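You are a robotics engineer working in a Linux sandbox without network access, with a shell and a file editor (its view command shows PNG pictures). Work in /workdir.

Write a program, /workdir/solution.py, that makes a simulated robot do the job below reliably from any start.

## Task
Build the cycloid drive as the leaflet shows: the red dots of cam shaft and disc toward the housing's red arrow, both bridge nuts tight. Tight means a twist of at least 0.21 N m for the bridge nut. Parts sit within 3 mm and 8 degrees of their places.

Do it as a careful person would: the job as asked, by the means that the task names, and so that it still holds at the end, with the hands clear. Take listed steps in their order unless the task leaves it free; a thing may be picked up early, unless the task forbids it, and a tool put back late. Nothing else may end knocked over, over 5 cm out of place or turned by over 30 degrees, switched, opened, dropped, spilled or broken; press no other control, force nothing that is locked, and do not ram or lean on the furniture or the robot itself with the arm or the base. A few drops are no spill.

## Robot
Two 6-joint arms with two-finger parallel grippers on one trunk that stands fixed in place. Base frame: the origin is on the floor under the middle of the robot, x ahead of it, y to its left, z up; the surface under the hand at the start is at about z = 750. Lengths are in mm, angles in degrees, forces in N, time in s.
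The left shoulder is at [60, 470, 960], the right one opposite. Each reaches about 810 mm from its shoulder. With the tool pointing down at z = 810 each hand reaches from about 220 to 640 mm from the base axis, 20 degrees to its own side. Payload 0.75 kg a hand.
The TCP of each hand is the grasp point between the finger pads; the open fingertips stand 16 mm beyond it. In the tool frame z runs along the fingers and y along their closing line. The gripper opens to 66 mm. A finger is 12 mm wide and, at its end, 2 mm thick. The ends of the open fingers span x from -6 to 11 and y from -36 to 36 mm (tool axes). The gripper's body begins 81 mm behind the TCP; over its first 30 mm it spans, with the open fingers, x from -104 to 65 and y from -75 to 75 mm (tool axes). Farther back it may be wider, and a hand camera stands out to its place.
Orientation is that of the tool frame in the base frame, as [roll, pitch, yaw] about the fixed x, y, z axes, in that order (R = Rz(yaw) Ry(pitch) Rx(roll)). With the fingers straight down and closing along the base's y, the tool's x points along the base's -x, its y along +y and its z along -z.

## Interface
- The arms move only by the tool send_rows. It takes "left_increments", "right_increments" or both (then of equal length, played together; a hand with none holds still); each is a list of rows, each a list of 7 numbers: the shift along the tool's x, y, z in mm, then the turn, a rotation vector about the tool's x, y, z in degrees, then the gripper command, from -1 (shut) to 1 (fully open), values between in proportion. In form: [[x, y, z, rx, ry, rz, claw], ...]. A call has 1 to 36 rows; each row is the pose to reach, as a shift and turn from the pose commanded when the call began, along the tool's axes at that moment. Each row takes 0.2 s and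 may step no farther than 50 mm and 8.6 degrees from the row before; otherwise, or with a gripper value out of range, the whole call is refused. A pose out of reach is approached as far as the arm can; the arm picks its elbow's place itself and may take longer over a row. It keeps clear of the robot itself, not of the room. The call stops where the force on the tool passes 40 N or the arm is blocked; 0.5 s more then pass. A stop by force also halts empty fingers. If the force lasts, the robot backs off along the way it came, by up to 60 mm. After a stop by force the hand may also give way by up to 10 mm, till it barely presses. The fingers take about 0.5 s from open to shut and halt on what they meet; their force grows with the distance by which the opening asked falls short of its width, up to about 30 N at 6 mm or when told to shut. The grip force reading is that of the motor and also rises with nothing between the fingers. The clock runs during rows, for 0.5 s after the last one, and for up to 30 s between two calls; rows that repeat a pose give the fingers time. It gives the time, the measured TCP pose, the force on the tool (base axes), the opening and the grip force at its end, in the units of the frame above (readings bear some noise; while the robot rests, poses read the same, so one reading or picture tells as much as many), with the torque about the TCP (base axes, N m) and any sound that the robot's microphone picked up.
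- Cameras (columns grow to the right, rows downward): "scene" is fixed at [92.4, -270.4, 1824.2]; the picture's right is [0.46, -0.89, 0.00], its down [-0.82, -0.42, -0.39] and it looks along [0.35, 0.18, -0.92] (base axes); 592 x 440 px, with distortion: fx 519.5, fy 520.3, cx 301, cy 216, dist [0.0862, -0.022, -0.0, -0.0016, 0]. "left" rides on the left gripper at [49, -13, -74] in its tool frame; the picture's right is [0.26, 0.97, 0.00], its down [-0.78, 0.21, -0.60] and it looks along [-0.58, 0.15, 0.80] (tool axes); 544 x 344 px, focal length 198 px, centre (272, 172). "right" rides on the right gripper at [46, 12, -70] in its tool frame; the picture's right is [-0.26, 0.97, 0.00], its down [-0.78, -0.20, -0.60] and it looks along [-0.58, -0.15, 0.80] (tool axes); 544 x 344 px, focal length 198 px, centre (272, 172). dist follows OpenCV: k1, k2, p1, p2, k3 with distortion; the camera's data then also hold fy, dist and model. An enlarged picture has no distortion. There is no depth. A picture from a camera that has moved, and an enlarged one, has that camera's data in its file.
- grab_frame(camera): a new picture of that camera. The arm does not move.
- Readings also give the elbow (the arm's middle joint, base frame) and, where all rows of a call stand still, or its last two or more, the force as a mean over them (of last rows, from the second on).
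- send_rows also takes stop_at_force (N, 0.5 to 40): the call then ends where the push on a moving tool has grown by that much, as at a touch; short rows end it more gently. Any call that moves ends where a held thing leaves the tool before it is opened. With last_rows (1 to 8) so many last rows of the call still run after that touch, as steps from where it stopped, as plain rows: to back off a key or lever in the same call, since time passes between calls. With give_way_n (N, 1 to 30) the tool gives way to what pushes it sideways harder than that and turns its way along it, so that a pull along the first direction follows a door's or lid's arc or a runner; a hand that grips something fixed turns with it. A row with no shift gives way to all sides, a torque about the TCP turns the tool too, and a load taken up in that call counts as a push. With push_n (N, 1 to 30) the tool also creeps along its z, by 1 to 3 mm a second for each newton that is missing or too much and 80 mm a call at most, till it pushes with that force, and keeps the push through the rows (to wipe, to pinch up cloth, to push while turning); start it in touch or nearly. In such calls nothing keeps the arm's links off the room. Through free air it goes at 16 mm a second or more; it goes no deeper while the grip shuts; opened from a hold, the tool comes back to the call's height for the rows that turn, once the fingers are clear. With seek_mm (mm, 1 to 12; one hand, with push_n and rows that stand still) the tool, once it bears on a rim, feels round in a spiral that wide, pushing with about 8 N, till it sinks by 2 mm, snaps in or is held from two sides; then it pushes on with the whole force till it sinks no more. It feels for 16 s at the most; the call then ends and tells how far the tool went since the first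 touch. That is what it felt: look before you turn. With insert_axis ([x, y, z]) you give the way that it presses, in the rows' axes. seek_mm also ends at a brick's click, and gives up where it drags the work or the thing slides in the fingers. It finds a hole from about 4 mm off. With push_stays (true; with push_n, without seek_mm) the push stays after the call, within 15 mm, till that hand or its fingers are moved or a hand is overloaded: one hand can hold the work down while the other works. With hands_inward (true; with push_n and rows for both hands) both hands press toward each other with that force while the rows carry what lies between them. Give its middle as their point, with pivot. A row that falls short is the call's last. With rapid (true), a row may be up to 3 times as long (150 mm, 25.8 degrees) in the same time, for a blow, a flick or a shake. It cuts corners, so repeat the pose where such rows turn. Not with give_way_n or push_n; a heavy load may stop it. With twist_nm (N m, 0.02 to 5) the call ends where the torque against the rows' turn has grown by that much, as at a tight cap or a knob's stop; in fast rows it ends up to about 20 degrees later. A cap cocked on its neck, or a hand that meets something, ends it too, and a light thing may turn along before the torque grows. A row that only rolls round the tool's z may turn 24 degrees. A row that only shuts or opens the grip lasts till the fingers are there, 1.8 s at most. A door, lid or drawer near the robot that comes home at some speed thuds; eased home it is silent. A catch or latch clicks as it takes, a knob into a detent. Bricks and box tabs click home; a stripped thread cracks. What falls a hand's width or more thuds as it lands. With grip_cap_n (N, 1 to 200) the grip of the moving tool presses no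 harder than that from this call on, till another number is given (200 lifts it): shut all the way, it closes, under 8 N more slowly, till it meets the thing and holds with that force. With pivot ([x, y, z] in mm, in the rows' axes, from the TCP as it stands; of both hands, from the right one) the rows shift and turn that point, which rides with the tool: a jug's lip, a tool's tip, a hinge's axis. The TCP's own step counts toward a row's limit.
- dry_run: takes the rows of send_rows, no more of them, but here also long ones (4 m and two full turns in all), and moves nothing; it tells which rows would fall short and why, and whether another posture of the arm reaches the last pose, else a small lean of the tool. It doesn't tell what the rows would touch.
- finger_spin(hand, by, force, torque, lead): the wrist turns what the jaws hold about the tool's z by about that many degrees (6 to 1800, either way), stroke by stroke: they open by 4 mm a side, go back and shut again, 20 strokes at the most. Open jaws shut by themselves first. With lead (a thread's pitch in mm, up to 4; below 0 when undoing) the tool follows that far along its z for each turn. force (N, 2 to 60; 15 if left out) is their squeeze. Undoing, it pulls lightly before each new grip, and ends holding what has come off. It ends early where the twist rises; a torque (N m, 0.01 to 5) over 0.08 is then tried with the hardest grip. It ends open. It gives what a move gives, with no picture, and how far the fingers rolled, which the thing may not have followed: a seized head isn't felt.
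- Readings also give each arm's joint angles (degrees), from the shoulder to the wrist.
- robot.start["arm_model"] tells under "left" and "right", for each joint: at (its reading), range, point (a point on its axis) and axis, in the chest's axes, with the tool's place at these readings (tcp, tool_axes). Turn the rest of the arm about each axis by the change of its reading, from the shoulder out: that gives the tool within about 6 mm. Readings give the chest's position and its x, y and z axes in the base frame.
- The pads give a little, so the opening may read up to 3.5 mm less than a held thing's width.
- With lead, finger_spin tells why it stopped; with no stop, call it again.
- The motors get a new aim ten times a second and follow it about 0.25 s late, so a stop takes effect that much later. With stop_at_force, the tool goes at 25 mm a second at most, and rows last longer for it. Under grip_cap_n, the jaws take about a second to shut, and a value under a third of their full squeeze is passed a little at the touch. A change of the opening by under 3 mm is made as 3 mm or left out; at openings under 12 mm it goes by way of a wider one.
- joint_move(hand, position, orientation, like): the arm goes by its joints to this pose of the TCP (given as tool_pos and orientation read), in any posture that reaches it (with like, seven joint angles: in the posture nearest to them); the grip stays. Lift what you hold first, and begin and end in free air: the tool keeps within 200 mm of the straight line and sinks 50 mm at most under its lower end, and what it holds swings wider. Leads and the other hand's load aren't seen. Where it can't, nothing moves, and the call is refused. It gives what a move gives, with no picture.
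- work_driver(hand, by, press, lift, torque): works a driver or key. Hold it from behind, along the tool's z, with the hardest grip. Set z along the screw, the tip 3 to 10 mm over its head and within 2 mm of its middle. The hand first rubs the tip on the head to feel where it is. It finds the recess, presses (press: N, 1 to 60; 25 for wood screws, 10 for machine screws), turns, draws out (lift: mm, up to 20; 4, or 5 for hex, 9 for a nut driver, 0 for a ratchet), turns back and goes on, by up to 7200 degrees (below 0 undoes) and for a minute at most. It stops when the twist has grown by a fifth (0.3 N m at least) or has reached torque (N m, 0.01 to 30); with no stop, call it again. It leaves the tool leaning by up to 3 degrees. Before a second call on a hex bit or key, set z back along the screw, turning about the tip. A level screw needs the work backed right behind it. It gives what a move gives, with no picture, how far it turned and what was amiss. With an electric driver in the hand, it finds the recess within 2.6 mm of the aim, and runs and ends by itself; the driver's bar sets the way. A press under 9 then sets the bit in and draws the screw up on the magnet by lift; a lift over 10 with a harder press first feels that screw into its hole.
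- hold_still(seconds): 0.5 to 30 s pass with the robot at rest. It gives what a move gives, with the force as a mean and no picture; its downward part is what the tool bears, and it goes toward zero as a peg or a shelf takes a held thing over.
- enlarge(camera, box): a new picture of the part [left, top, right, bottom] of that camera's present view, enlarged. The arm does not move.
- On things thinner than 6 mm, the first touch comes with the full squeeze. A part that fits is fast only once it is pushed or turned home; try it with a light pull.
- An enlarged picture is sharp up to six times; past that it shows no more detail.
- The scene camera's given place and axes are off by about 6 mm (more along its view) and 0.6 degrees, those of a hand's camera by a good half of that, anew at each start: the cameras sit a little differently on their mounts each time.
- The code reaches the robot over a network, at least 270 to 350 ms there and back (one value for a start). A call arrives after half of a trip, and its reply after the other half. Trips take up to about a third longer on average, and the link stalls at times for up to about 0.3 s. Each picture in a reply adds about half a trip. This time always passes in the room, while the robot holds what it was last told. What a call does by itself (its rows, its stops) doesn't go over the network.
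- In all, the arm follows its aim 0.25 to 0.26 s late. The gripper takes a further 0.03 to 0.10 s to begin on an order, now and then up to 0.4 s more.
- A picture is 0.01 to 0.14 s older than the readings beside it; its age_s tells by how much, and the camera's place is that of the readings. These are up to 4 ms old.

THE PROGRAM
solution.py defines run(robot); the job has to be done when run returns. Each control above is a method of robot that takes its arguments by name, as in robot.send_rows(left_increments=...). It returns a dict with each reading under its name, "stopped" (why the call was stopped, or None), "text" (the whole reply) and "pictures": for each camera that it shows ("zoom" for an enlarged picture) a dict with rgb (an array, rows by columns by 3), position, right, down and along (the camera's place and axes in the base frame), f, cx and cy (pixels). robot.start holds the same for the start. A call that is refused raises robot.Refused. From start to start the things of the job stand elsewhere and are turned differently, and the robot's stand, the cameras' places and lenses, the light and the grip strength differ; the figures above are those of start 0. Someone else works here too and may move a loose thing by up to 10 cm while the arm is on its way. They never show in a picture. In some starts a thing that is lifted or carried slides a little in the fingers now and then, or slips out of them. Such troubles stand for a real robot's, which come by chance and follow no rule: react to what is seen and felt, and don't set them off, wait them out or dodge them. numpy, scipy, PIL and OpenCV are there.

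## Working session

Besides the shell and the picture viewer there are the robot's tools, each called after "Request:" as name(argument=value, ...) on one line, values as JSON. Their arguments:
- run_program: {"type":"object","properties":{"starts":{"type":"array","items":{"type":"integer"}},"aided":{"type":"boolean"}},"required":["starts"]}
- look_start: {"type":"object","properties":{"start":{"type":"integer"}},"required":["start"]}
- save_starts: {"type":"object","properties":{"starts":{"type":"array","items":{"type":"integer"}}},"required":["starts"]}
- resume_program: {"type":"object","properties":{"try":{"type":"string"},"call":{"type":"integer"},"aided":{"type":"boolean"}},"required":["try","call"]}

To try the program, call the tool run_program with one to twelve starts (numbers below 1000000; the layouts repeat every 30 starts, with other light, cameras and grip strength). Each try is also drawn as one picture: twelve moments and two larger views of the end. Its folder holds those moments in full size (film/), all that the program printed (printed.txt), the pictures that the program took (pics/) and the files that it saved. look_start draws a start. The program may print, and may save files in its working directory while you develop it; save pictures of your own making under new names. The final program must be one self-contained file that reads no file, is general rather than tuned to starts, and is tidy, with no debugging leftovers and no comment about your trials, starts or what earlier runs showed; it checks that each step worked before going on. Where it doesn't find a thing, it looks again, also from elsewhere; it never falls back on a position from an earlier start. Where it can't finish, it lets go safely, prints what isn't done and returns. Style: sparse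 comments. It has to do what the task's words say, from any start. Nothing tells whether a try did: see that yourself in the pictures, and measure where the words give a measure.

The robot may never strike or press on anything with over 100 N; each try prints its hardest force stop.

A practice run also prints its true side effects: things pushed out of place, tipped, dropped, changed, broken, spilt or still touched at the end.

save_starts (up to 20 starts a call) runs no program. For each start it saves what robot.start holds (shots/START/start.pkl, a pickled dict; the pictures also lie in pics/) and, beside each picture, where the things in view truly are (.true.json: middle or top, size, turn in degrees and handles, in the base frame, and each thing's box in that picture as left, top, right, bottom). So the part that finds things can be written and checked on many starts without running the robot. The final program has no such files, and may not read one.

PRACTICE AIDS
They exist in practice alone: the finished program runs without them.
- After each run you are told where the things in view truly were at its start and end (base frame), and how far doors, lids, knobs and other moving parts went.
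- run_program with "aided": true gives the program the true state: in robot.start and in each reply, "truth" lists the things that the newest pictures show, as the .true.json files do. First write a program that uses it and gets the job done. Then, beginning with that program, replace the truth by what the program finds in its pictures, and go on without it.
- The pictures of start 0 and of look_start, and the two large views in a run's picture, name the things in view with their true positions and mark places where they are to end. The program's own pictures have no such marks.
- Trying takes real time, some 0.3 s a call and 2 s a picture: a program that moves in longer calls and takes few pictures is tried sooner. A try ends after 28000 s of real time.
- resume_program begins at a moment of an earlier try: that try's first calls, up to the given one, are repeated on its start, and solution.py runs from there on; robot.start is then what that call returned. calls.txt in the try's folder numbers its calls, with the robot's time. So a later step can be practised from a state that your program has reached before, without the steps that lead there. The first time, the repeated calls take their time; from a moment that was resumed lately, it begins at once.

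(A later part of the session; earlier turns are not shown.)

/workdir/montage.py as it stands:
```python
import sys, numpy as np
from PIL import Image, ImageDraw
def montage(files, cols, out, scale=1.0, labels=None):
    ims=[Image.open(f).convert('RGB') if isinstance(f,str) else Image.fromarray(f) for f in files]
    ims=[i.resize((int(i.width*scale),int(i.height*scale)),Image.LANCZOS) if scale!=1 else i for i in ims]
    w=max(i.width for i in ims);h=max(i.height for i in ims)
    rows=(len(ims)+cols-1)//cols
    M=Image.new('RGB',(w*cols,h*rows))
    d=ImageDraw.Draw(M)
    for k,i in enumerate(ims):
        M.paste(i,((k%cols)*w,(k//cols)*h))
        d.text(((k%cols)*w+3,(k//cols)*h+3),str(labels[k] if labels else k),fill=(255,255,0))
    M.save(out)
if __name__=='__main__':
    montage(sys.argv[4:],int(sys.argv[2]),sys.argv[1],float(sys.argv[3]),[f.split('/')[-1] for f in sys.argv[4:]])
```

```bash
cd /workdir; cat src/80_job.py src/90_run.py
```

```text
# ---------------------------------------------------------------- handling parts

RETRIES = np.r_[np.zeros((2, 3)), polar(1.0, np.arange(3) * 120 * DEG)]
THREAD, PITCH, STROKE = 6.0, 1.0, -300 * DEG
SNUG_TWIST, TIGHT_TWIST, FIRM_TWIST = 0.12, 0.26, 0.32


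class Slipped(Exception):
    """The part is no longer held as it was."""


def sits(part, pose):
    return pose is not None and norm((pose - part.pose)[:2, 3]) < 2.8 and -4.5 < (pose - part.pose)[2, 3] < 2.8 \
        and lean(pose) < 6 * DEG


def tight(twists):
    """Whether these readings, which hold some friction of the wrist, show a nut to be tight."""
    first, second, third = sorted(twists + [0, 0, 0], reverse=True)[:3]
    return (first + second) / 2 > FIRM_TWIST or third > TIGHT_TWIST


class Hands:
    """The moves that pick up, put down, insert and turn parts."""

    def __init__(self, robot):
        self.bench = Bench(robot)
        self.lost, self.origin = {}, None

    def descend(self, arm, pose, point, rises):
        """Lowers a point of the tool to these heights above where the pose has it, and gives the last miss."""
        arm.go([raised(arm, pose, rises[0])], 12)
        return [arm.steer(shift(Z * rise) @ pose, point) for rise in rises[1:]][-1]

    def grip(self, arm, thing, hold, part=None):
        """Shuts the fingers on a loose thing, or on a fitted part, where a last look shows it. Gives its pose."""
        bench, kind, width, part = self.bench, thing.kind, thing.width, part or thing
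        bench.use(arm)
        tool = thing.pose @ hold
        roomy = bench.terrain(part).headroom(tool, finger_points(width + ROOMY), 3) > 0.3
        arm.set_opening(width + (ROOMY if roomy else SNUG))
        over = thing.corners[:, 2].max() - carry(tool, finger_points(width))[:, 2].min()
        arm.failures.append(tool)
        travel(arm, bench.terrain(), raised(arm, tool, over + 20))
        seen = Thing(kind, thing.pose, np.array([4, 4, 1.5]), np.array([1.5, 1.5, 3]) * DEG)
        fit = sharpen(seen, arm.picture(box_around(thing.middle, kind.span / 2 + 9)), bench.bodies(part), 9)
        if fit.score < 0.45 or norm(seen.middle - thing.middle) > 9:
            return None
        for _ in range(3):
            miss = self.descend(arm, seen.pose @ hold, PAD, (max(over + 3, 14), 6, 1))
            if norm(miss) > 1.5:
                miss = arm.steer(seen.pose @ hold, PAD)
            if norm(miss) < 2.5:
                break
        if norm(miss) < 4.5:
            arm.open_to(0)
        if not width - 4.5 < arm.opening < width + 2.5:
            self.release(arm, width + (ROOMY if roomy else SNUG))
            return None
        arm.failures.pop()
        return seen.pose

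    def release(self, arm, opening):
        arm.load = None
        with contextlib.suppress(Stopped):
            arm.open_to(opening)
            arm.go([raised(arm, arm.tool, 15), raised(arm, arm.tool, 42)], (8, 20))

    def pick(self, thing, grip):
        arm, thing.pose, thing.width = grip.arm, grip.pose, grip.width
        pose = self.grip(arm, thing, grip.hold)
        self.bench.loose.remove(thing)
        if pose is None:
            self.lost[thing.kind] = thing.middle
            return
        pose = inverse(arm.tool) @ pose
        arm.load = Thing(thing.kind, shift(-Y * carry(pose @ grip.hold, PAD)) @ pose)
        arm.load.width, self.origin = grip.width, thing.middle
        if thing.kind is BRIDGE:
            self.bench.rails.append((Shape().slab(32, 60, -RAILS, 0), thing.pose))

    def feel(self, arm):
        """Makes sure that the fingers still hold their part."""
        if arm.opening < arm.load.width - 4.5:
            self.lost[arm.load.kind], arm.load = (arm.tool[:3, 3] + self.origin) / 2, None
            raise Slipped

    def inspect(self, arm, others=()):
        """Measures how the part lies in the fingers. Tells whether that is as thought, or None if it isn't seen."""
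        self.feel(arm)
        load, was = arm.load, arm.load.pose
        box = box_around(load.middle, min(load.kind.span / 2, 45) + 2, -12, 12)
        view = arm.picture(carry(arm.tool, box)).seen_from(arm.mount)
        view.screens = [(finger_solids(load.width + 1), inverse(arm.mount))]
        fit = fit_held(load, view, [(shape, inverse(arm.tool) @ pose) for shape, pose in others])
        if fit and fit.score > 0.48:
            load.pose = fit.pose
            return norm(load.pose[:3, 3] - was[:3, 3]) < 4 and norm(load.pose[:3, 2] - was[:3, 2]) < 4 * DEG

    def held_as_thought(self, arm):
        verdict = self.inspect(arm)
        if verdict is None:
            raise Slipped
        return verdict

    def height(self, arm, target):
        """How far the held part is above the target."""
        self.feel(arm)
        return (arm.tool @ arm.load.pose)[2, 3] - target[2, 3]

    def set_down(self, arm, pose, blind=False):
        bench, load = self.bench, arm.load
        thing = Thing(load.kind, pose)
        settle(thing, bench.ground())
        arm.failures.append(thing.pose @ inverse(load.pose))
        travel(arm, bench.terrain(), raised(arm, arm.failures[-1], 25))
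        if not blind and not self.held_as_thought(arm):
            arm.failures.pop()
            return
        self.descend(arm, thing.pose @ inverse(load.pose), load.pose[:3, 3], (12, 4, 0, -3))
        if self.height(arm, thing.pose) > 5 and not blind:
            bench.rails.append((Shape().rod(25, 0, 40), upright(thing.pose, TABLE)))
            raise Slipped
        arm.failures.pop()
        thing.pose = arm.tool @ load.pose
        settle(thing, bench.ground())
        bench.loose.append(thing)
        self.release(arm, load.width + 22)

    def wiggle(self, arm):
        """Circles the fingertips a little, pressing a little more."""
        angle = np.arange(1, 25) * np.pi / 4
        size, circle = np.sin(angle / 6) * DEG, np.zeros((24, 6))
        circle[:, 1] = np.minimum(angle, 6) * 0.04 * DEG
        circle[:, 3:] = size[:, None] * np.c_[0.8 * np.cos(angle), 0.8 * np.sin(angle), 2 * np.sin(angle / 2)]
        arm.send(list(arm.aim + circle))

    def enter(self, arm, target, gate, depth=2.5):
        """Brings the held part through a gate above the target. Tells whether it went in."""
        mouth = shift(Z * gate) @ target @ inverse(arm.load.pose)
        arm.go([raised(arm, mouth, 13)], 12)
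        arm.line_up(mouth, arm.load.pose[:3, 3])
        arm.sink(self.height(arm, target) - gate + depth + 2)
        if self.height(arm, target) > gate - depth:
            arm.sink(2.5)
        if self.height(arm, target) > gate - depth:
            self.wiggle(arm)
        return self.height(arm, target) < gate - depth

    def press(self, arm, target):
        """Pushes the held part down to the target. Tells whether it got there."""
        tool, rises = target @ inverse(arm.load.pose), np.arange(self.height(arm, target), 0, -6)[1:]
        arm.go([raised(arm, tool, rise) for rise in [*rises, -3]], 3, onward=True)
        if self.height(arm, target) > 2.5:
            arm.steer(shift(Z * -3) @ tool, arm.load.pose[:3, 3])
        if self.height(arm, target) > 2.5:
            self.wiggle(arm)
        return self.height(arm, target) < 3

    def mesh(self, arm, target):
        """Turns the flange on the shaft bit by bit, till its pins drop into the disc's holes."""
        for spin in sorted(np.arange(-40, 46, 5) * DEG, key=abs)[1:]:
            turned = target @ turn(Z * spin)
            joints = raised(arm, turned @ inverse(arm.load.pose), 11)
            if arm.leeway(joints) > -3 * DEG:
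                arm.go([raised(arm, arm.tool, 6), joints], 10)
                if self.press(arm, turned):
                    return True
        return False

    def seat(self, arm, target, seat, housing):
        """Takes the held part through its gates and down to the target. Tells whether it is seen to be there."""
        if not (all(self.enter(arm, target, gate) for gate in seat.gates)
                and (self.press(arm, target) or arm.load.kind is FLANGE and self.mesh(arm, target))):
            return False
        self.inspect(arm, [(HOUSING.shape, housing)] + [part.body for part in self.bench.assembly(housing)])
        return lean(arm.tool @ arm.load.pose) < 7 * DEG and (self.height(arm, target) < 3 or self.press(arm, target))

    def start_thread(self, arm, target, turns):
        """Turns the held nut onto its stud, and tells whether it then withstands a light pull."""
        self.enter(arm, target, STUD - NUT_LEVEL)
        if self.height(arm, target) < THREAD + 1.8:
            arm.follow(arm.course(shift(Z * (THREAD - 4)) @ target @ turns @ inverse(arm.load.pose)))
        before = self.height(arm, target)
        arm.go([raised(arm, arm.tool, 8)], 4)
        return self.height(arm, target) < min(before + 3, THREAD + 3)

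    def insert(self, arm, pose, seat):
        """Takes the held part to this pose in the housing's frame. Gives the housing's pose if it got there."""
        bench, load, kind = self.bench, arm.load, arm.load.kind
        if kind is NUT:
            grips = np.array([turn(Z * spin) for spin in SPINS]) @ inverse(load.pose)
            _, hold, turns = best_turn(bench.terrain(), Thing(NUT, bench.housing.pose @ pose), STROKE, [arm], grips)
            pose = pose @ hold @ load.pose
        arm.failures.append(bench.housing.pose @ pose @ inverse(load.pose))
        for offset in RETRIES:
            tool = bench.housing.pose @ pose @ inverse(load.pose)
            over = CLUTTER + 14 - carry(tool, hull_points(arm))[:, 2].min()
            travel(arm, bench.terrain(), raised(arm, tool, max(over, seat.gates[0] + 25)))
            if not self.held_as_thought(arm):
                arm.failures.pop()
                return None
            housing = bench.sight_housing(arm, 65 if kind.radius < 20 and kind is not NUT else 90)
            if housing is None:
                arm.failures.pop()
                return None
            target = housing @ shift(offset) @ pose
            if self.start_thread(arm, target, turns) if kind is NUT else self.seat(arm, target, seat, housing):
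                arm.failures.pop()
                return housing

    def locate(self, part, housing=None):
        """Where looks show a part that should be in its seat, in the housing's frame; None if they don't."""
        bench, kind, pose = self.bench, part.kind, None
        for bearing in (None, 0, 70, -70):
            arm = bench.busy
            if bearing is not None:
                bench.face(arm, carry(bench.housing.pose, part.middle), 170, bearing, 20)
            if bearing is not None or housing is None:
                housing = bench.sight_housing(arm, 75)
            if housing is None:
                continue
            seen = Thing(kind, housing @ part.pose, np.array([1, 1, 2.5]), np.array([2, 2, 10]) * DEG)
            others = [(HOUSING.shape, housing)] + [other.body for other in bench.assembly(housing, part)]
            spins = np.outer((0, 12, -12, 24, -24, 36, -36) if kind is SHAFT else (0,), Z * DEG)
            view = arm.picture(box_around(seen.middle, kind.span / 2 + 5))
            if sharpen(seen, view, others, 3, turns=spins).score > (0.58 if kind is PIN else 0.45):
                pose = inverse(housing) @ seen.pose
                if sits(part, pose):
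                    part.pose = standing(part.pose[:3, 3], yaw_of(pose))
                    break
        return pose

    def measure(self, part):
        """Corrects a fitted part's turn by a look at it, and tells whether it is in its seat."""
        return sits(part, self.locate(part))

    def grip_to_turn(self, part, angle):
        """Grips a fitted part. Gives the arm, and the tool's poses for turning it toward that angle."""
        bench = self.bench
        for _ in range(4):
            thing = Thing(part.kind, bench.housing.pose @ part.pose)
            arms = sorted(bench.arms, key=lambda arm: arm is not bench.busy)
            arm, hold, turns = best_turn(bench.terrain(part), thing, angle, arms, holds(part.kind).reshape(-1, 4, 4))
            pose = self.grip(arm, thing, hold, part)
            if pose is not None:
                return arm, upright(pose, thing.pose[2, 3]) @ turns @ hold
            self.measure(part)
        raise Unfinished(f"the fitted {part.kind.name} can't be gripped")

    def twist(self, part, angle):
        """Turns a fitted part about its axis, as far toward that angle as one grip allows."""
        arm, tools = self.grip_to_turn(part, angle)
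        motions = tools @ inverse(tools[0])
        arm.follow(arm.course(motions @ arm.tool)[1:])
        part.pose = part.pose @ turn(turn_of(motions[-1]))
        self.release(arm, part.kind.width + SNUG + 2)

    def stroke(self, arm, tools, twists):
        """Turns the held nut through these poses, in short steps once it bears. Tells whether it went all the way."""
        aims, count, bears = arm.course(tools)[1:], 1, False
        while len(aims) and not tight(twists) and arm.opening > NUT.width - 2.5:
            arm.follow(aims[:count])
            twists.append(arm.twist)
            bears |= arm.twist > SNUG_TWIST
            aims, count = aims[count:], 1 if bears and max(twists[-3:]) > SNUG_TWIST else 3
        if bears:
            arm.unwind()
        return not len(aims)

    def grip_again(self, arm, tools):
        """Turns the open fingers back round the nut and shuts them. Tells whether they hold it."""
        arm.follow(arm.course(tools[::-1]))
        if norm(arm.tool[:3, 3] - tools[0, :3, 3]) > 2.5:
            self.descend(arm, tools[0], Z * TIP, (12, 6, 1))
        arm.open_to(0)
        return abs(arm.opening - NUT.width + 1) < 3

    def screw_down(self, nut):
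        """Turns a started nut, stroke by stroke, and tells whether it got tight and is down on the bridge."""
        arm, turned, twists = None, 0.0, []
        while not tight(twists) and turned < 2 * THREAD:
            if arm is None:
                arm, tools = self.grip_to_turn(nut, STROKE)
            whole, sink = self.stroke(arm, tools, twists), (len(tools) - 1) * NOTCH / (2 * np.pi) * PITCH
            fall = shift(-Z * np.clip(nut.pose[2, 3] - PLATE - NUT_LEVEL, 0, THREAD if tight(twists) else sink))
            nut.pose, tools, turned = fall @ nut.pose, fall @ tools, turned + sink
            arm.open_to(NUT.width + 13)
            if tight(twists) or turned >= 2 * THREAD or not (whole and self.grip_again(arm, tools)):
                arm = self.release(arm, NUT.width + 13)
        return tight(twists) and self.measure(nut)


# ---------------------------------------------------------------- the job

class Fitter(Hands):
    """The leaflet's steps. Each can be called again, and goes on from where the work stands."""

    plan = None

    def fitted(self, kind):
        return [part for part in self.bench.fitted if part.kind is kind]

    def fetch(self, kind, seats):
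        """Picks up the part of this kind that is easiest to bring to a seat."""
        bench = self.bench
        if kind in self.lost:
            bench.search_near(kind, self.lost.pop(kind))
        if not any(thing.kind is kind for thing in bench.loose):
            bench.search(kind)
        things, ground = [thing for thing in bench.loose if thing.kind is kind], bench.ground()
        things = [thing for thing in things if ground.height(thing.middle) > TABLE + MAT_HEIGHT + 1] or things
        for detours in (False, True):
            self.plan = Plan(bench, min(things, key=lambda thing: abs(thing.pose[2, 2])), seats, detours)
            cost, thing = min(((self.plan.best_grip(thing).cost, thing) for thing in things), key=lambda item: item[0])
            if cost < 7:
                break
        if kind is not PIN or cost == np.inf or lies(thing.pose):
            if not bench.study(thing):
                bench.loose.remove(thing)
                self.lost[kind] = thing.middle
                return
            self.plan = Plan(bench, thing, seats, True)
        self.pick(thing, self.choose_grip(thing))

    def choose_grip(self, thing):
        for _ in range(40):
            grip = self.plan.any_grip(thing)
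            if grip.cost == np.inf:
                break
            self.bench.use(grip.arm)
            grip.arm.set_opening(grip.width + ROOMY)
            if grip.arm.may_reach(grip.pose @ grip.hold):
                return grip
            grip.arm.barred.append(grip.pose @ grip.hold)
        raise Unfinished(f"no grip suits the {thing.kind.name}")

    def replan(self, arm, seats):
        return Plan(self.bench, Thing(arm.load.kind, arm.tool @ arm.load.pose), seats, True)

    def deliver(self, arm, seats):
        """Takes the held part to a seat, or to a spot where it can be gripped better."""
        bench, kind, held = self.bench, arm.load.kind, (arm, inverse(arm.load.pose), arm.load.width)
        plan, self.plan = self.plan, None
        if plan is None or plan.best_stop(*held)[0] > 9:
            plan = self.replan(arm, seats)
        cost, pose, seat = plan.best_stop(*held)
        if cost == np.inf:
            self.put_aside(arm)
            return
        if seat is None:
            self.set_down(arm, pose)
            return
        part = Thing(kind, inverse(plan.housing) @ pose)
        housing = self.insert(arm, part.pose, seat)
        if housing is None:
            return
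        part.pose = standing(seat.pose[:3, 3] + Z * (THREAD - 0.5) * (kind is NUT),
                             yaw_of(inverse(housing) @ arm.tool @ arm.load.pose))
        bench.fitted.append(part)
        self.release(arm, arm.load.width + SNUG + 2)
        pose = self.locate(part, housing if kind is PIN else None)
        if not sits(part, pose):
            bench.fitted.remove(part)
            if pose is None:
                self.lost[kind] = carry(housing, part.middle)
            else:
                bench.loose.append(Thing(kind, bench.housing.pose @ pose))

    def install(self, kind, seats):
        """Brings a part of this kind to each of the seats."""
        bench, doubts = self.bench, 0
        for _ in range(24 + 8 * len(seats)):
            free = [seat for seat in seats
                    if all(norm(part.pose[:2, 3] - seat.pose[:2, 3]) > 5 for part in self.fitted(kind))]
            if not free:
                return
            try:
                if not bench.busy.load:
                    self.fetch(kind, free)
                elif doubts > 2:
                    self.put_aside(bench.busy)
                else:
                    self.deliver(bench.busy, free)
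            except (Stopped, Slipped):
                doubts += 1
            doubts *= bool(bench.busy.load)
        raise Unfinished(f"the {kind.name} could not be fitted")

    def put_aside(self, arm):
        plan = self.replan(arm, [])
        for drop in (2, 6, 12):
            cost, pose, _ = plan.best_stop(arm, inverse(arm.load.pose), arm.load.width, drop)
            if cost < np.inf:
                self.set_down(arm, pose, blind=True)
                return
        raise Unfinished(f"the {arm.load.kind.name} can't be put down anywhere")

    def take_off(self, part):
        arm, tools = self.grip_to_turn(part, NOTCH)
        self.bench.fitted.remove(part)
        arm.load = Thing(part.kind, inverse(arm.tool) @ self.bench.housing.pose @ part.pose)
        self.origin = arm.tool[:3, 3]
        self.put_aside(arm)

    def cam_error(self):
        shaft, = self.fitted(SHAFT)
        if not self.measure(shaft):
            raise Unfinished("the cam shaft is not in its place")
        return yaw_of(shaft.pose)

    def point_cam(self, tolerance):
        for attempt in range(8):
            error = self.cam_error()
            if abs(error) < tolerance + attempt * 0.4 * DEG:
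                return
            self.twist(*self.fitted(SHAFT), -error)
        raise Unfinished("the cam's dot does not point to the arrow")

    def fit_pins(self):
        self.install(PIN, [Seat(hole - 8 * Z, 0, (8,)) for hole in RING])

    def fit_shaft(self):
        self.install(SHAFT, [Seat(-CAM_FOOT * Z, 0, (CAM_FOOT,))])
        self.point_cam(5 * DEG)

    def fit_bush(self):
        self.install(BUSH, [Seat(ECCENTRIC * X, 0, (SHAFT_TOP - CAM_FOOT, CAM_TOP - CAM_FOOT))])
        self.point_cam(5 * DEG)

    def fit_disc(self):
        self.install(DISC, [Seat(ECCENTRIC * X, 0, (19.2,))])

    def fit_flange(self):
        for _ in range(4):
            for flange in self.fitted(FLANGE):
                self.take_off(flange)
            self.point_cam(2.5 * DEG)
            self.install(FLANGE, [Seat(2.7 * Z, 0, (SHAFT_TOP - CAM_FOOT - 20,))])
            if abs(self.cam_error()) < 6.5 * DEG:
                return
        raise Unfinished("the cam turns away from the arrow under the flange")

    def fit_bridge(self):
        self.install(BRIDGE, [Seat(BRIDGE_LEVEL * Z, 0, (STUD - BRIDGE_LEVEL,))])

    def tighten(self, nut):
        for _ in range(4):
            with contextlib.suppress(Stopped):
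                if self.screw_down(nut):
                    return
        raise Unfinished("a bridge nut does not get tight")

    def fit_nuts(self):
        self.install(NUT, [Seat(post + NUT_LEVEL * Z, 0, (STUD - NUT_LEVEL,)) for post in POSTS])
        first, second = self.fitted(NUT)
        for nut in (second, first, second):
            self.tighten(nut)

    def withdraw(self):
        """Puts down what a hand still holds, and clears the work."""
        bench = self.bench
        arm = bench.busy or bench.arms[0]
        with contextlib.suppress(Unfinished, Stopped, Slipped, arm.robot.Refused):
            if arm.load:
                self.put_aside(arm)
        with contextlib.suppress(Stopped, arm.robot.Refused):
            travel(arm, bench.terrain(), bench.rest_joints(arm))


def run(robot):
    fitter = Fitter(robot)
    steps = [("finding the parts", fitter.bench.survey), ("the ring pins", fitter.fit_pins),
             ("the cam shaft", fitter.fit_shaft), ("the bush", fitter.fit_bush), ("the disc", fitter.fit_disc),
             ("the flange", fitter.fit_flange), ("the bridge", fitter.fit_bridge), ("the nuts", fitter.fit_nuts)]
    stops = 0
    while steps:
        try:
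            steps[0][1]()
            steps, stops = steps[1:], 0
        except (Stopped, Slipped, Unfinished, robot.Refused) as trouble:
            stops += 1
            if stops > 4 or isinstance(trouble, Unfinished):
                print(f"Not done: {', '.join(name for name, _ in steps)}; {trouble}.")
                break
    fitter.withdraw()
    if not steps:
        print("The drive is built and both nuts are tight.")
```

```bash
cd /workdir; cp -r src src_bak4; cat trace.py; cat off.py; cat tr.sh; cat why.py; ls runs/037_start34 | head -30; ls runs/037_start34/*.pkl | wc -l
```

```text
# ======== development harness ========
import sys, os, pickle, time, traceback
sys.path.insert(0,'/workdir')
np.set_printoptions(precision=2,suppress=True,linewidth=220)
LOG=open('trace.txt','w'); NOW=[0.0,0]; NK=[0]; TRUTH=[None]; KEEP=[False]
U=np.r_[1,1,1,DEG,DEG,DEG]
def say(*a): print(f'{NOW[0]:6.0f} #{NOW[1]}',*a,file=LOG,flush=True)
class Rec2:
    def __init__(s,robot):
        s._r=robot; s.start=robot.start; s.Refused=robot.Refused
        if 'left' not in s.start.get('pictures',{}) or 'right' not in s.start['pictures']: s.start=pickle.load(open('/workdir/shots/0/start.pkl','rb'))
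    def __getattr__(s,name):
        def f(**kw):
            NOW[1]+=1
            r=getattr(s._r,name)(**kw); NOW[0]=r.get('time_s',NOW[0])
            tr={t['name']:t for t in r.get('truth',[]) or []}
            if 'drive housing' in tr: TRUTH[0]={n.split()[-1]:round(float(wrap((tr[n]['yaw']-tr['drive housing']['yaw'])*DEG)/DEG)) for n in('cam shaft','lobed disc','output flange') if n in tr}
            if r.get('stopped'): say('STOPPED',name,r['stopped'])
            for l in r.get('text','').split('\n'):
                if 'sound' in l.lower() or 'crack' in l or 'thud' in l or 'out of reach' in l: say('SOUND',l[:150])
            return r
        return f
def keep(view,items,name):
    im=np.clip(255*(view.rgb/230.)**.7,0,255).astype(np.uint8)
    for sh,T,oth in items:
        P,_,_=view.contour(sh,T,oth)
        for u in view.project(P): cv2.circle(im,tuple(int(round(a*16)) for a in u),8,(0,255,0),-1,cv2.LINE_AA,4)
    cv2.imwrite(f'k{NK[0]:03d}_{name}.jpg',im[...,::-1]); NK[0]+=1
_sharpen=sharpen
def sharpen(thing,view,others=(),*a,**k):
    was=thing.pose; f=_sharpen(thing,view,others,*a,**k); who=sys._getframe(1).f_code.co_name
    if who not in('search_parts','scrutinise','survey','<listcomp>'):
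        say(f'  see {who} {thing.kind.name} k{NK[0]} sc {f.score:.2f} sh {f.share:.2f} d',gap(was,thing.pose)/U); keep(view,[(thing.shape,f.pose,others)],who)
    return f
_scr=scrutinise
def scrutinise(thing,views,others):
    was=thing.pose; s=_scr(thing,views,others); say(f'  study {thing.kind.name} k{NK[0]} n{len(views)} sc {s:.2f}',thing.middle,'lean',round(lean(thing.pose)/DEG,1),'d',gap(was,thing.pose)/U)
    for v in views: keep(v,[(thing.shape,_sharpen(Thing(thing.kind,thing.pose,1.5,.2*DEG),v,others).pose,others)],'study')
    return s
_af=align_flange
def align_flange(fl,views,others):
    t=_af(fl,views,others); say('  flange yaw',round(yaw_of(fl.pose)/DEG,1),f'k{NK[0]}',np.round(t[::6]),t.max().round())
    for v in views:
        p=_sharpen(Thing(FLANGE,fl.pose,2,.2*DEG),v,others).pose; keep(v,[(flange_pins(),p,[(Shape().rod(36,17.3,22.3),p)])],'flange')
def wrapm(cls,name,fmt):
    f=getattr(cls,name)
    def g(*a,**k):
        try: r=f(*a,**k)
        except Exception as e: say(' ',name,'raised',repr(e)); raise
        say(' ',name,*fmt(r,*a,**k)); return r
    setattr(cls,name,g)
def st(a): return f"F{np.array(a.reply[a.side+'_ft_force']).round()} op{a.opening}"
def off(a,target):
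    p=inverse(target)@a.tool@a.load.pose; return np.r_[(a.tool@a.load.pose)[:3,3]-target[:3,3],lean(p)/DEG,yaw_of(p)/DEG]
wrapm(Hands,'descend',lambda r,s,a,*x,**k:(r,st(a)))
wrapm(Hands,'enter',lambda r,s,a,t,g,d=0:(r,g,off(a,t)))
wrapm(Hands,'wiggle',lambda r,s,a:(st(a),))
wrapm(Hands,'press',lambda r,s,a,t:(r,off(a,t),st(a)))
wrapm(Hands,'mesh',lambda r,s,a,t:(r,off(a,t),st(a)))
wrapm(Hands,'start_thread',lambda r,s,a,t,u:(r,len(u),off(a,t),st(a)))
wrapm(Hands,'stroke',lambda r,s,a,q,tw:(r,len(q),np.array(tw[-4:]),'z',round(a.tool[2,3]-TABLE-PLATE-NUT_LEVEL-TIP,1),st(a)))
_fo=Arm.follow
def follow(a,aims):
    _fo(a,aims)
    if a.twist>0.17 and a.opening<31: say('  twist',len(aims),round(a.twist,2),round((a.aim-a.joints)[5]/DEG,1),st(a))
Arm.follow=follow
wrapm(Hands,'grip_again',lambda r,s,a,t:(r,a.tool[:3,3]-t[0,:3,3],st(a)))
wrapm(Hands,'screw_down',lambda r,s,n:(r,))
wrapm(Hands,'insert',lambda r,s,a,p,seat:(r is not None,st(a)))
wrapm(Hands,'grip',lambda r,s,a,t,h,p=None:(a.side,t.kind.name,t.middle.round(),'lean',round(lean(t.pose)/DEG),'tilt',round(float(tilt_of(h))/DEG),None if r is None else gap(a.tool,r@h)/U,st(a)))
wrapm(Hands,'inspect',lambda r,s,a,o=():(r,carry(a.load.pose,Z*a.load.kind.level),a.load.pose[:3,2]))
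wrapm(Hands,'set_down',lambda r,s,a,p,blind=0:(p[:3,3],round(lean(p)/DEG),blind))
wrapm(Hands,'locate',lambda r,s,p,h=None:(None if r is None else (r[:3,3]-p.pose[:3,3],round(lean(r)/DEG,1)),p.kind.name,'yaw',round(yaw_of(p.pose)/DEG,1),TRUTH[0] if p.kind is not PIN else ''))
wrapm(Hands,'twist',lambda r,s,p,an:(round(an/DEG),))
wrapm(Fitter,'install',lambda r,s,k,seats:('DONE',k.name,f'cpu {time.process_time():.0f}'))
wrapm(Fitter,'take_off',lambda r,s,p:())
wrapm(Bench,'follow_housing',lambda r,s,a:(s.housing.pose[:3,3],yaw_of(s.housing.pose)/DEG))
wrapm(Bench,'search_near',lambda r,s,k,p:(k.name,p))
_bs=Plan.best_stop
def best_stop(s,a,*x):
    r=_bs(s,a,*x)
    if a.load: say('  best_stop',a.side,round(float(r[0]),1),'seat' if r[2] else 'spot',r[1][:3,3].round(),round(lean(r[1])/DEG))
    return r
Plan.best_stop=best_stop
wrapm(Plan,'any_grip',lambda r,s,t:(round(float(r.cost),1),r.arm.side,'width',r.width,'at',carry(r.hold,PAD).round(),'hand tilt',round(float(tilt_of(r.pose@r.hold))/DEG)))
_mr=Arm.may_reach
def may_reach(a,p):
    r=_mr(a,p)
    if not r: say('  BARRED',p[:3,3])
    return r
Arm.may_reach=may_reach
wrapm(Arm,'line_up',lambda r,a,p,pt:(carry(a.tool,pt)-carry(p,pt),'bend',round(a.joints[2]/DEG)))
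wrapm(Hands,'seat',lambda r,s,a,t,*x:(r,off(a,t)))
_fh=fit_held
def fit_held(load,view,others=()):
    f=_fh(load,view,others)
    if f: say(f'  held {load.kind.name} k{NK[0]} sc {f.score:.2f} sh {f.share:.2f} d',gap(load.pose,f.pose)/U); keep(view,[(load.shape,f.pose,others)],'held')
    return f
wrapm(Bench,'sweep',lambda r,*a:(len(r),'views'))
wrapm(Bench,'search',lambda r,s,k:(k.name,))
wrapm(Bench,'calibrate_arm',lambda r,s,a:(a.side,r,len(s.sightings),a.errors[:6]/DEG))
wrapm(Bench,'collect',lambda r,s,k,*a:([x.name for x in k],[(*t.middle.round().astype(int).tolist(),round(lean(t.pose)/DEG),round(float(getattr(t,'score',0)),2)) for x in k for t in s.loose if t.kind is x]))
_jog=Arm.jog
def jog(a,step,pace=4.0):
    was=a.joints; _jog(a,step,pace)
    if a.load: say('      jog',sys._getframe(1).f_code.co_name,step/DEG,'got',(a.joints-was)/DEG,(a.tool@a.load.pose)[:3,3])
Arm.jog=jog
_pl=Arm.play
def play(a,rows):
    was=a.joints; r=_pl(a,rows); rep=np.array(a.reply[a.side+'_joint angles'])
    if sys._getframe(1).f_code.co_name=='send' and (np.abs(a.aim-a.joints).max()>5*DEG or abs(rep[5]-a.joints[4]/DEG)>1):
        say('ASTRAY',a.side,len(rows),'from',(was/DEG).round(),'aim',(a.aim/DEG).round(),'is',(a.joints/DEG).round(),'rep',rep,[l[:200] for l in a.reply['text'].split('\n') if not l.startswith(('left_','right_','chest','time'))])
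    return r
Arm.play=play
KINDS={k.name:k for k in (HOUSING,MAT,STAND,PIN,SHAFT,BUSH,DISC,FLANGE,BRIDGE,NUT)}
def dump(f,name):
    b=f.bench; P=lambda L:[(t.kind.name,t.pose) for t in L]
    pickle.dump(dict(call=NOW[1],housing=b.housing.pose,mats=P(b.mats),loose=P(b.loose),fitted=P(b.fitted),extent=b.extent,busy=b.busy.side,rails=[p for _,p in b.rails],
        arms={a.side:dict(errors=a.errors,aim=a.aim,ways=a.ways,claw=a.claw,given_mount=a.given_mount,joints=a.joints,load=a.load and (a.load.kind.name,a.load.pose),wide=(a.wide.focal,a.wide.centre)) for a in b.arms}),open(f'state_{name}.pkl','wb'))
    say('STATE',name)
def restore(b,path):
    d=pickle.load(open(path,'rb')); NOW[1]=d['call']; T=lambda L:[Thing(KINDS[n],p) for n,p in L]
    b.housing=Thing(HOUSING,d['housing']); b.mats=T(d['mats']); b.loose=T(d['loose']); b.fitted=T(d['fitted']); b.extent=d['extent']; b.rails=[(Shape().slab(32,60,-RAILS,0),p) for p in d['rails']]
    for a in b.arms:
        e=dict(d['arms'][a.side]); w=e.pop('wide'); a.wide=View(Image(np.zeros((344,544,3),np.uint8)),*w,np.eye(4)); a.__dict__.update(e); a.load=a.load and Thing(KINDS[a.load[0]],a.load[1])
        if a.side==d['busy']: b.busy=a
    for a in b.arms: a.read(a.robot.hold_still(seconds=0.5))
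    return d
def truth(r,*names):
    return [(t['name'][-6:],t['centre'],t['yaw'],t['tilt'],{k:v for k,v in t.items() if k not in('name','centre','yaw','tilt','size','foot_top_z','box')}) for t in r.get('truth',[]) if any(n in t['name'] for n in names)]

def staged(name):
    f=getattr(Fitter,name)
    def g(s): f(s); dump(s,name[4:])
    setattr(Fitter,name,g)
for n in ('pins','shaft','bush','disc','flange','bridge','nuts'): staged('fit_'+n)
_ft=Fitter.fetch
def fetch(s,kind,seats): dump(s,f'f{NOW[1]}'); return _ft(s,kind,seats)
Fitter.fetch=fetch
_run=run
def run(robot):
    try:
        R=Rec2(robot); _run(R); verdict(R)
    except Exception: say(traceback.format_exc()); print('CRASH',traceback.format_exc()[-300:])
def verdict(R):
    if 'truth' not in R.start: return
    r=R.grab_frame(camera='scene'); pickle.dump(r.get('truth'),open('end_truth.pkl','wb')); say('END',TRUTH[0])
def resume(robot,path,*names):
    f=Fitter(Rec2(robot)); restore(f.bench,path)
    try:
        for n in names: getattr(f,'fit_'+n)()
        f.withdraw()
    except Exception: say(traceback.format_exc()); print('FAILED',traceback.format_exc()[-300:])
"""offline: restore a state with a fake robot"""
import os,sys
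os.makedirs('/tmp/off',exist_ok=True); os.chdir('/tmp/off')
exec(open('/workdir/lib.py').read()); exec(open('/workdir/trace.py').read())
class Fake:
    class Refused(Exception): pass
    def __init__(s): s.start=pickle.load(open('/workdir/shots/0/start.pkl','rb'))
    def hold_still(s,**k): return s.start
def load(path):
    f=Fitter(Fake()); d=restore(f.bench,'/workdir/runs/'+path)
    for a in f.bench.arms: a.joints=d['arms'][a.side]['joints']
    return f,f.bench
#!/bin/bash
# tr.sh run from to
grep -v "jog\|see sight\|STATE\|line_up\|  held\|descend\|inspect True\|see locate\|  twist [0-9] \|best_stop" runs/$1/trace.txt | awk -v a=$2 -v b=$3 '$1>=a && $1<=b' | cut -c1-${4:-170}
exec(open('/workdir/off.py').read())
import glob
def last(run): return run+'/'+sorted((os.path.basename(p) for p in glob.glob(f'/workdir/runs/{run}/state_f*')),key=lambda s:(len(s),s))[-1]
def why(b,t,kind):
    ter=b.terrain(t); poses=[t.pose]+([t.pose@shift(2*kind.middle)@turn(X*np.pi)] if kind.reversible else [])
    for pose in poses:
        if kind.reversible: pose=pose@turn(Z*heading(pose[2,:3]))
        H=holds(kind,heading(pose[2,:3]) if kind is SHAFT else 0); tools=pose@H
        for arm in b.arms:
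            j=arm.joints_for(tools); lee=np.minimum(arm.leeway(j),arm.leeway(arm.joints_for(shift(Z*20)@tools))+3*DEG); c=strain(arm,ter,tools,kind.width,20)
            for i in range(len(H)):
                for k in range(24):
                    if tilt_of(tools[i,k])<56*DEG and k%12==0 and lee[i,k]>-6*DEG and abs(TILTS[i])>40*DEG:
                        T=tools[i,k][None]; print(arm.side,round(TILTS[i]/DEG),k,'tilt',round(tilt_of(T[0])/DEG),'lee',round(lee[i,k]/DEG),(j[i,k]/DEG).round(),'snug',ter.headroom(T,finger_points(kind.width+7),1).round(1),'body',ter.headroom(T,BODY_POINTS,12).round(),c[i,k].round(1))
if __name__=='__main__':
  for run,kind in (('035_start32',PIN),('035_start58',PIN),('035_start57',SHAFT)):
    f,b=load(last(run)); t=[t for t in b.loose if t.kind is kind][0]; print(run,t.middle,t.pose[:3,2],[(m.pose[:2,3],round(yaw_of(m.pose)/DEG)) for m in b.mats],b.extent.ravel()); why(b,t,kind)
calls.txt
film
film.png
k000_study.jpg
k001_study.jpg
k002_grip.jpg
k003_held.jpg
k004_sight_housing.jpg
k005_held.jpg
k006_locate.jpg
k007_grip.jpg
k008_held.jpg
k009_sight_housing.jpg
k010_held.jpg
k011_sight_housing.jpg
k012_held.jpg
k013_locate.jpg
k014_grip.jpg
k015_held.jpg
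k016_sight_housing.jpg
k017_held.jpg
k018_locate.jpg
k019_grip.jpg
k020_held.jpg
k021_sight_housing.jpg
k022_held.jpg
k023_sight_housing.jpg
k024_held.jpg
k025_locate.jpg
k026_grip.jpg
27
```

```bash
cd /workdir; tail -60 runs/037_start34/trace.txt | grep -v "jog\|line_up" | cut -c1-200; ls runs/037_start34/pics | tail -5; ls runs/037_start34/film
```

```text
  1731 #844   grip left bridge nut [459. 370. 759.] lean 11 tilt 21 [-0.73  0.38 -0.44 -0.01 -0.1   0.36] F[-3. -0.  4.] op30.4
  1731 #844   best_stop left 12.5 spot [ 310. -140.  750.] 0
  1731 #844   best_stop left 12.5 spot [ 310. -140.  750.] 0
  1734 #845 STOPPED send_rows stopped in row 8 (left hand): the held thing left the tool; the commanded pose is now the measured one
  1734 #845 ASTRAY left 28 from [-17.  36. 109.  18.  18. -65.] aim [-69.  72.  30.   3.  55. -10.] is [-17.  23. 106.  10.  34. -56.] rep [ 16.8  11.6   0.  117.6  -9.7  33.5  55.5] ["left joints all
  1737 #847   set_down raised Stopped('stopped in row 8 (left hand): the held thing left the tool; the commanded pose is now the measured one')
  1737 #847   best_stop left 14.2 spot [ 310. -140.  750.] 0
  1743 #848   inspect raised Slipped()
  1743 #848   set_down raised Slipped()
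  1743 #848 STATE f848
  1782 #869   sweep 10 views
  1782 #869   collect ['bridge nut'] []
  1782 #869   search_near bridge nut [384.39 115.98 777.73]
  1937 #960   sweep 45 views
  1937 #960   collect ['bridge plate'] []
  1937 #960   collect ['lobed disc'] []
  1937 #960   collect ['output flange'] []
  1950 #964   study bridge nut k152 n2 sc 0.31 [539.27 376.   760.93] lean 9.7 d [-4.15 -3.73  2.31  1.43  5.    0.74]
  1960 #968   study bridge nut k154 n2 sc 0.84 [390.16 166.85 755.22] lean 6.1 d [ 3.82  2.68 -6.06 -4.92 -9.81 -0.62]
  1960 #968   collect ['bush', 'bridge nut'] [(390, 167, 755, 0, 0.49)]
  1974 #972   study stand k156 n2 sc 0.26 [543.2  379.92 756.65] lean 7.3 d [0. 0. 0. 0. 0. 0.]
  1982 #976   study stand k158 n2 sc 0.27 [543.84 380.53 756.08] lean 7.8 d [0. 0. 0. 0. 0. 0.]
  1990 #980   study stand k160 n2 sc 0.25 [544.09 379.57 756.47] lean 8.1 d [0. 0. 0. 0. 0. 0.]
  1998 #984   study stand k162 n2 sc 0.26 [544.08 378.95 753.67] lean 6.1 d [0. 0. 0. 0. 0. 0.]
  1998 #984   collect ['stand'] []
  1998 #984   collect ['cam shaft'] []
  1998 #984   collect ['ring pin'] []
  1998 #984   search bridge nut
  2015 #992 STATE f992
  2040 #1008   sweep 8 views
  2040 #1008   collect ['bridge nut'] []
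  2040 #1008   search_near bridge nut [390.16 166.85 755.22]
  2247 #1129   sweep 60 views
  2247 #1129   collect ['bridge plate'] []
  2247 #1129   collect ['lobed disc'] []
  2247 #1129   collect ['output flange'] []
  2265 #1134   study bridge nut k164 n2 sc 0.45 [540.35 375.76 760.99] lean 28.4 d [ 3.21  2.49 -2.    4.83 -0.69  1.73]
  2274 #1138   study bridge nut k166 n2 sc 0.38 [540.57 376.5  759.67] lean 16.4 d [-3.32  0.64  1.87 10.31 -3.48  1.38]
  2281 #1142   study bridge nut k168 n2 sc 0.36 [539.71 376.64 760.12] lean 2.8 d [-1.9  -1.63  1.4  -6.93  1.91  0.04]
  2289 #1146   study bridge nut k170 n2 sc 0.35 [539.3  376.55 760.36] lean 2.7 d [-1.54 -0.85  1.1  -6.    1.08  0.15]
  2297 #1150   study bridge nut k172 n2 sc 0.35 [540.12 378.29 758.84] lean 5.1 d [-1.21 -0.42  1.02 -0.67 -2.2  -0.18]
  2297 #1150   collect ['bush', 'bridge nut'] []
  2297 #1150   collect ['stand'] [(390, 167, 761, 0, 0.8)]
  2297 #1150   collect ['cam shaft'] []
  2297 #1150   collect ['ring pin'] []
  2476 #1251   sweep 50 views
  2476 #1251   collect ['bridge plate'] []
  2476 #1251   collect ['lobed disc'] []
  2476 #1251   collect ['output flange'] []
  2494 #1256   study bridge nut k174 n2 sc 0.33 [538.12 373.54 759.54] lean 7.9 d [-1.43 -2.66 -1.78 -6.44  8.88 -1.47]
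  2503 #1260   study bridge nut k176 n2 sc 0.38 [539.49 375.95 760.5 ] lean 9.2 d [ 2.4   2.7   1.43  3.46 -6.69  0.19]
  2511 #1264   study bridge nut k178 n2 sc 0.33 [537.33 372.94 759.3 ] lean 7.3 d [-1.41 -1.51  0.2  -5.77  5.95 -0.22]
  2522 #1268   study bridge nut k180 n2 sc 0.33 [541.24 379.29 760.77] lean 14.0 d [0. 0. 0. 0. 0. 0.]
  2530 #1272   study bridge nut k182 n2 sc 0.34 [536.98 373.26 758.9 ] lean 4.2 d [  6.7    0.53   2.14 -10.4    2.57   0.25]
  2530 #1272   collect ['bush', 'bridge nut'] []
  2530 #1272   collect ['stand'] [(389, 167, 761, 0, 0.77)]
  2530 #1272   collect ['cam shaft'] []
  2530 #1272   collect ['ring pin'] []
  2530 #1272   search raised Unfinished('no bridge nut was found')
  2530 #1272   install raised Unfinished('no bridge nut was found')
994_zoom.png
996_zoom.json
996_zoom.png
998_zoom.json
998_zoom.png
00_0s.png
01_56s.png
02_127s.png
03_204s.png
04_355s.png
05_547s.png
06_839s.png
07_1039s.png
08_1318s.png
09_1625s.png
10_2110s.png
11_2539s.png
```

View /workdir/runs/037_start34/film.png

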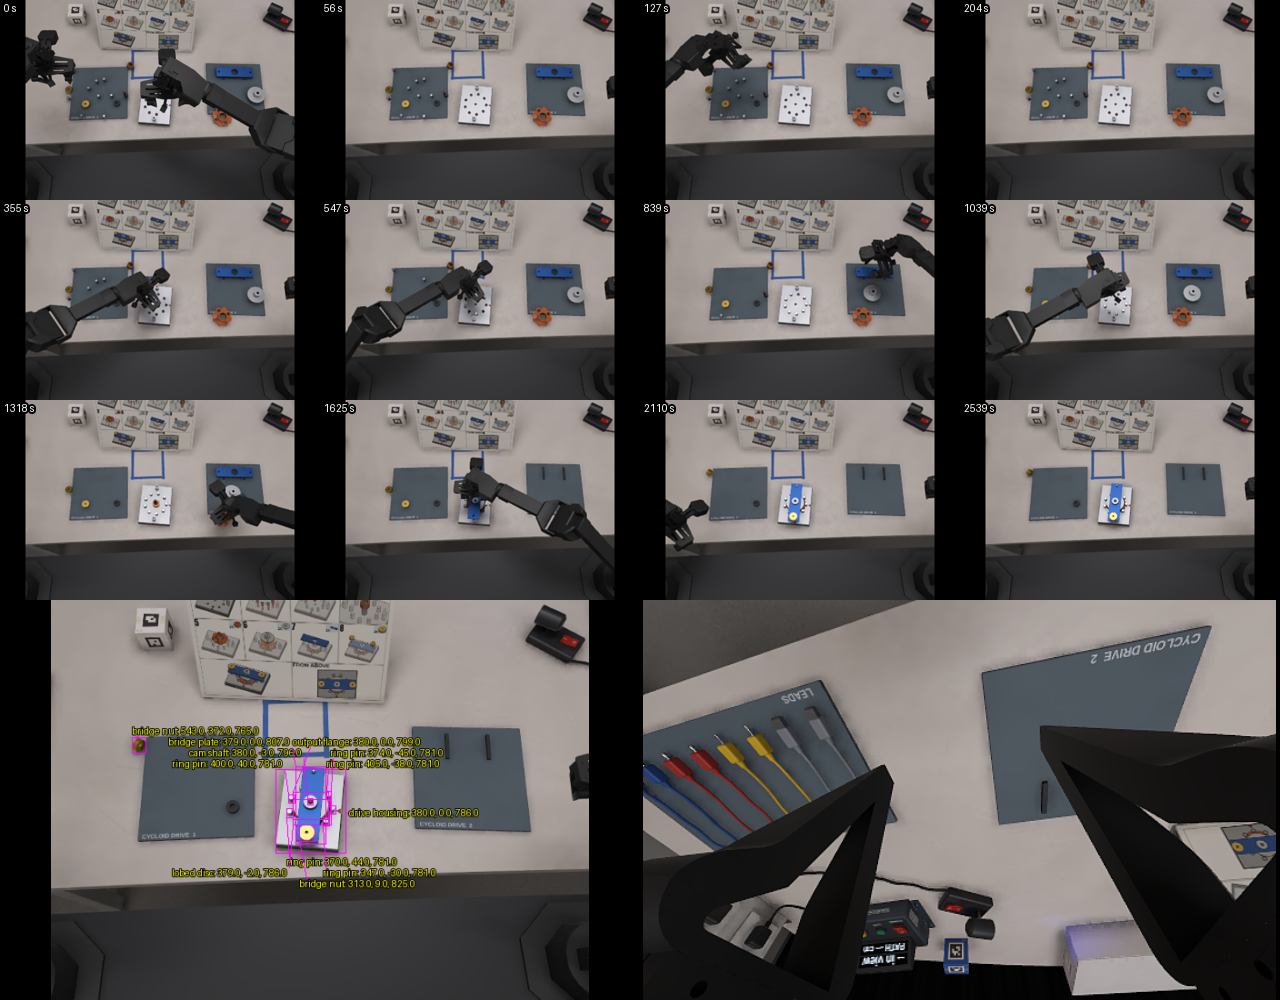

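```bash
cd /workdir; for f in runs/0{2,3}*/trace.txt; do awk -v f=$f '/  grip (left|right)/{g=$0} /STOPPED.*left the tool/{print f, $1, $2, "|", substr(g,1,90)}' $f; done | sed 's/runs\///; s/\/trace.txt//' | cut -c1-150; ls -d runs/03[3-7]* | wc -l
```

```text
024_start1 1103 #540 |   1069 #526   grip right cam shaft [471.  77. 758.] lean 85 tilt 45 [-1.05  0.07 -0.23  0.
035_start45 1749 #859 |   1736 #849   grip right bridge nut [446. -55. 820.] lean 0 tilt 0 [-0.6   0.51 -1.42  0.3
035_start45 2089 #1045 |   2077 #1036   grip right bridge nut [ 343. -141.  820.] lean 0 tilt 0 [-0.4   0.59 -0.79 
035_start47 1881 #944 |   1869 #936   grip right bridge nut [ 368. -141.  820.] lean 0 tilt 0 [-1.    0.82  0.13  
035_start47 1910 #962 |   1896 #952   grip right bridge nut [ 368. -141.  820.] lean 0 tilt 0 [-0.71  0.48 -0.57  
035_start47 1939 #979 |   1925 #970   grip right bridge nut [ 368. -141.  820.] lean 0 tilt 0 [-0.24  1.09 -0.78  
035_start47 1976 #1004 |   1960 #992   grip right bridge nut [ 375. -136.  820.] lean 0 tilt 0 [ 0.24  0.46 -0.19  
035_start47 2039 #1044 |   2028 #1037   grip right bridge nut [358.   2. 820.] lean 0 tilt 0 [-0.35  0.5  -0.1   0.
035_start49 451 #221 |    443 #217   grip left ring pin [361. 253. 771.] lean 0 tilt 7 [-0.06  0.06 -1.7  -0.3  -
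037_start34 1734 #845 |   1731 #844   grip left bridge nut [459. 370. 759.] lean 11 tilt 21 [-0.73  0.38 -0.44 -0.
037_start35 843 #428 |    840 #427   grip left cam shaft [518. 178. 786.] lean 0 tilt 7 [ 0.28 -0.17 -0.91 -0.55 
037_start36 840 #424 |    837 #423   grip left cam shaft [605. 107. 786.] lean 0 tilt 38 [ 0.14  0.54  0.08  0.14
037_start37 1544 #786 |   1488 #768   grip right bridge nut [279. -44. 758.] lean 0 tilt 0 [-1.04 -0.55 -1.32 -0.0
037_start37 1969 #1007 |   1921 #990   grip right bridge nut [ 300. -380.  766.] lean 0 tilt 0 [-1.38 -0.24 -0.97  
037_start57 932 #443 |    928 #442   grip left cam shaft [547.  37. 757.] lean 90 tilt 110 [-0.07  0.22 -1.65  0.
30
```

```bash
cd /workdir; python3 montage.py v/m.png 3 0.6 runs/037_start34/k16[4-9]*.jpg; ./tr.sh 037_start43 1250 1500 | tail -32
```

```text
  1364 #705   sweep 51 views
  1364 #705   collect ['bridge plate'] [(416, -444, 770, 0, 0.96)]
  1364 #705   collect ['lobed disc'] [(324, -308, 766, 9, 0.81)]
  1364 #705   collect ['output flange'] [(277, -533, 779, 0, 0.81)]
  1364 #705   collect ['bush', 'bridge nut'] [(470, 204, 768, 0, 0.86), (413, 199, 766, 0, 0.86), (365, 128, 766, 0, 0.83)]
  1364 #705   collect ['stand'] [(298, 63, 761, 0, 0.8)]
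  1404 #709   study cam shaft k75 n2 sc 0.48 [507.73 126.66 752.15] lean 84.4 d [  5.64  -1.48  -4.32 -61.15 -56.15  -5.16]
  1416 #713   study cam shaft k77 n2 sc 0.53 [505.24 125.22 756.16] lean 90.8 d [  2.5   -1.99   2.32 -40.17 -30.35   2.42]
  1416 #713   collect ['cam shaft'] [(505, 125, 758, 90, 0.48)]
  1416 #713   collect ['ring pin'] []
  1416 #713   search cam shaft
  1430 #717   study cam shaft k79 n2 sc 0.56 [505.01 124.79 754.58] lean 90.8 d [-0.22 -0.43 -2.71 -3.2  -1.56  0.02]
  1430 #717   any_grip 27.9 left width 10 at [-1. -1. 41.] hand tilt 15
  1442 #721   see grip cam shaft k81 sc 0.55 sh 0.66 d [-2.46 -0.77 -1.43 -3.86  2.85 -1.99]
  1465 #734   grip left cam shaft [505. 125. 758.] lean 90 tilt 90 [-0.78 -0.32 -1.76 -0.02 -0.14  0.02] F[-4.  1.  8.] op8.7
  1484 #742   set_down [437.85  60.   764.  ] 90 0
  1493 #746   study cam shaft k83 n2 sc 0.61 [413.41  60.94 763.07] lean 89.4 d [  2.47   2.18  -2.72 -27.46   0.24   0.77]
  1493 #746   any_grip 16.9 left width 10 at [ 1.  0. 42.] hand tilt 38
  1500 #749   see grip cam shaft k85 sc 0.65 sh 1.00 d [ 0.05 -0.6  -0.81 -0.06  0.63  0.04]
```

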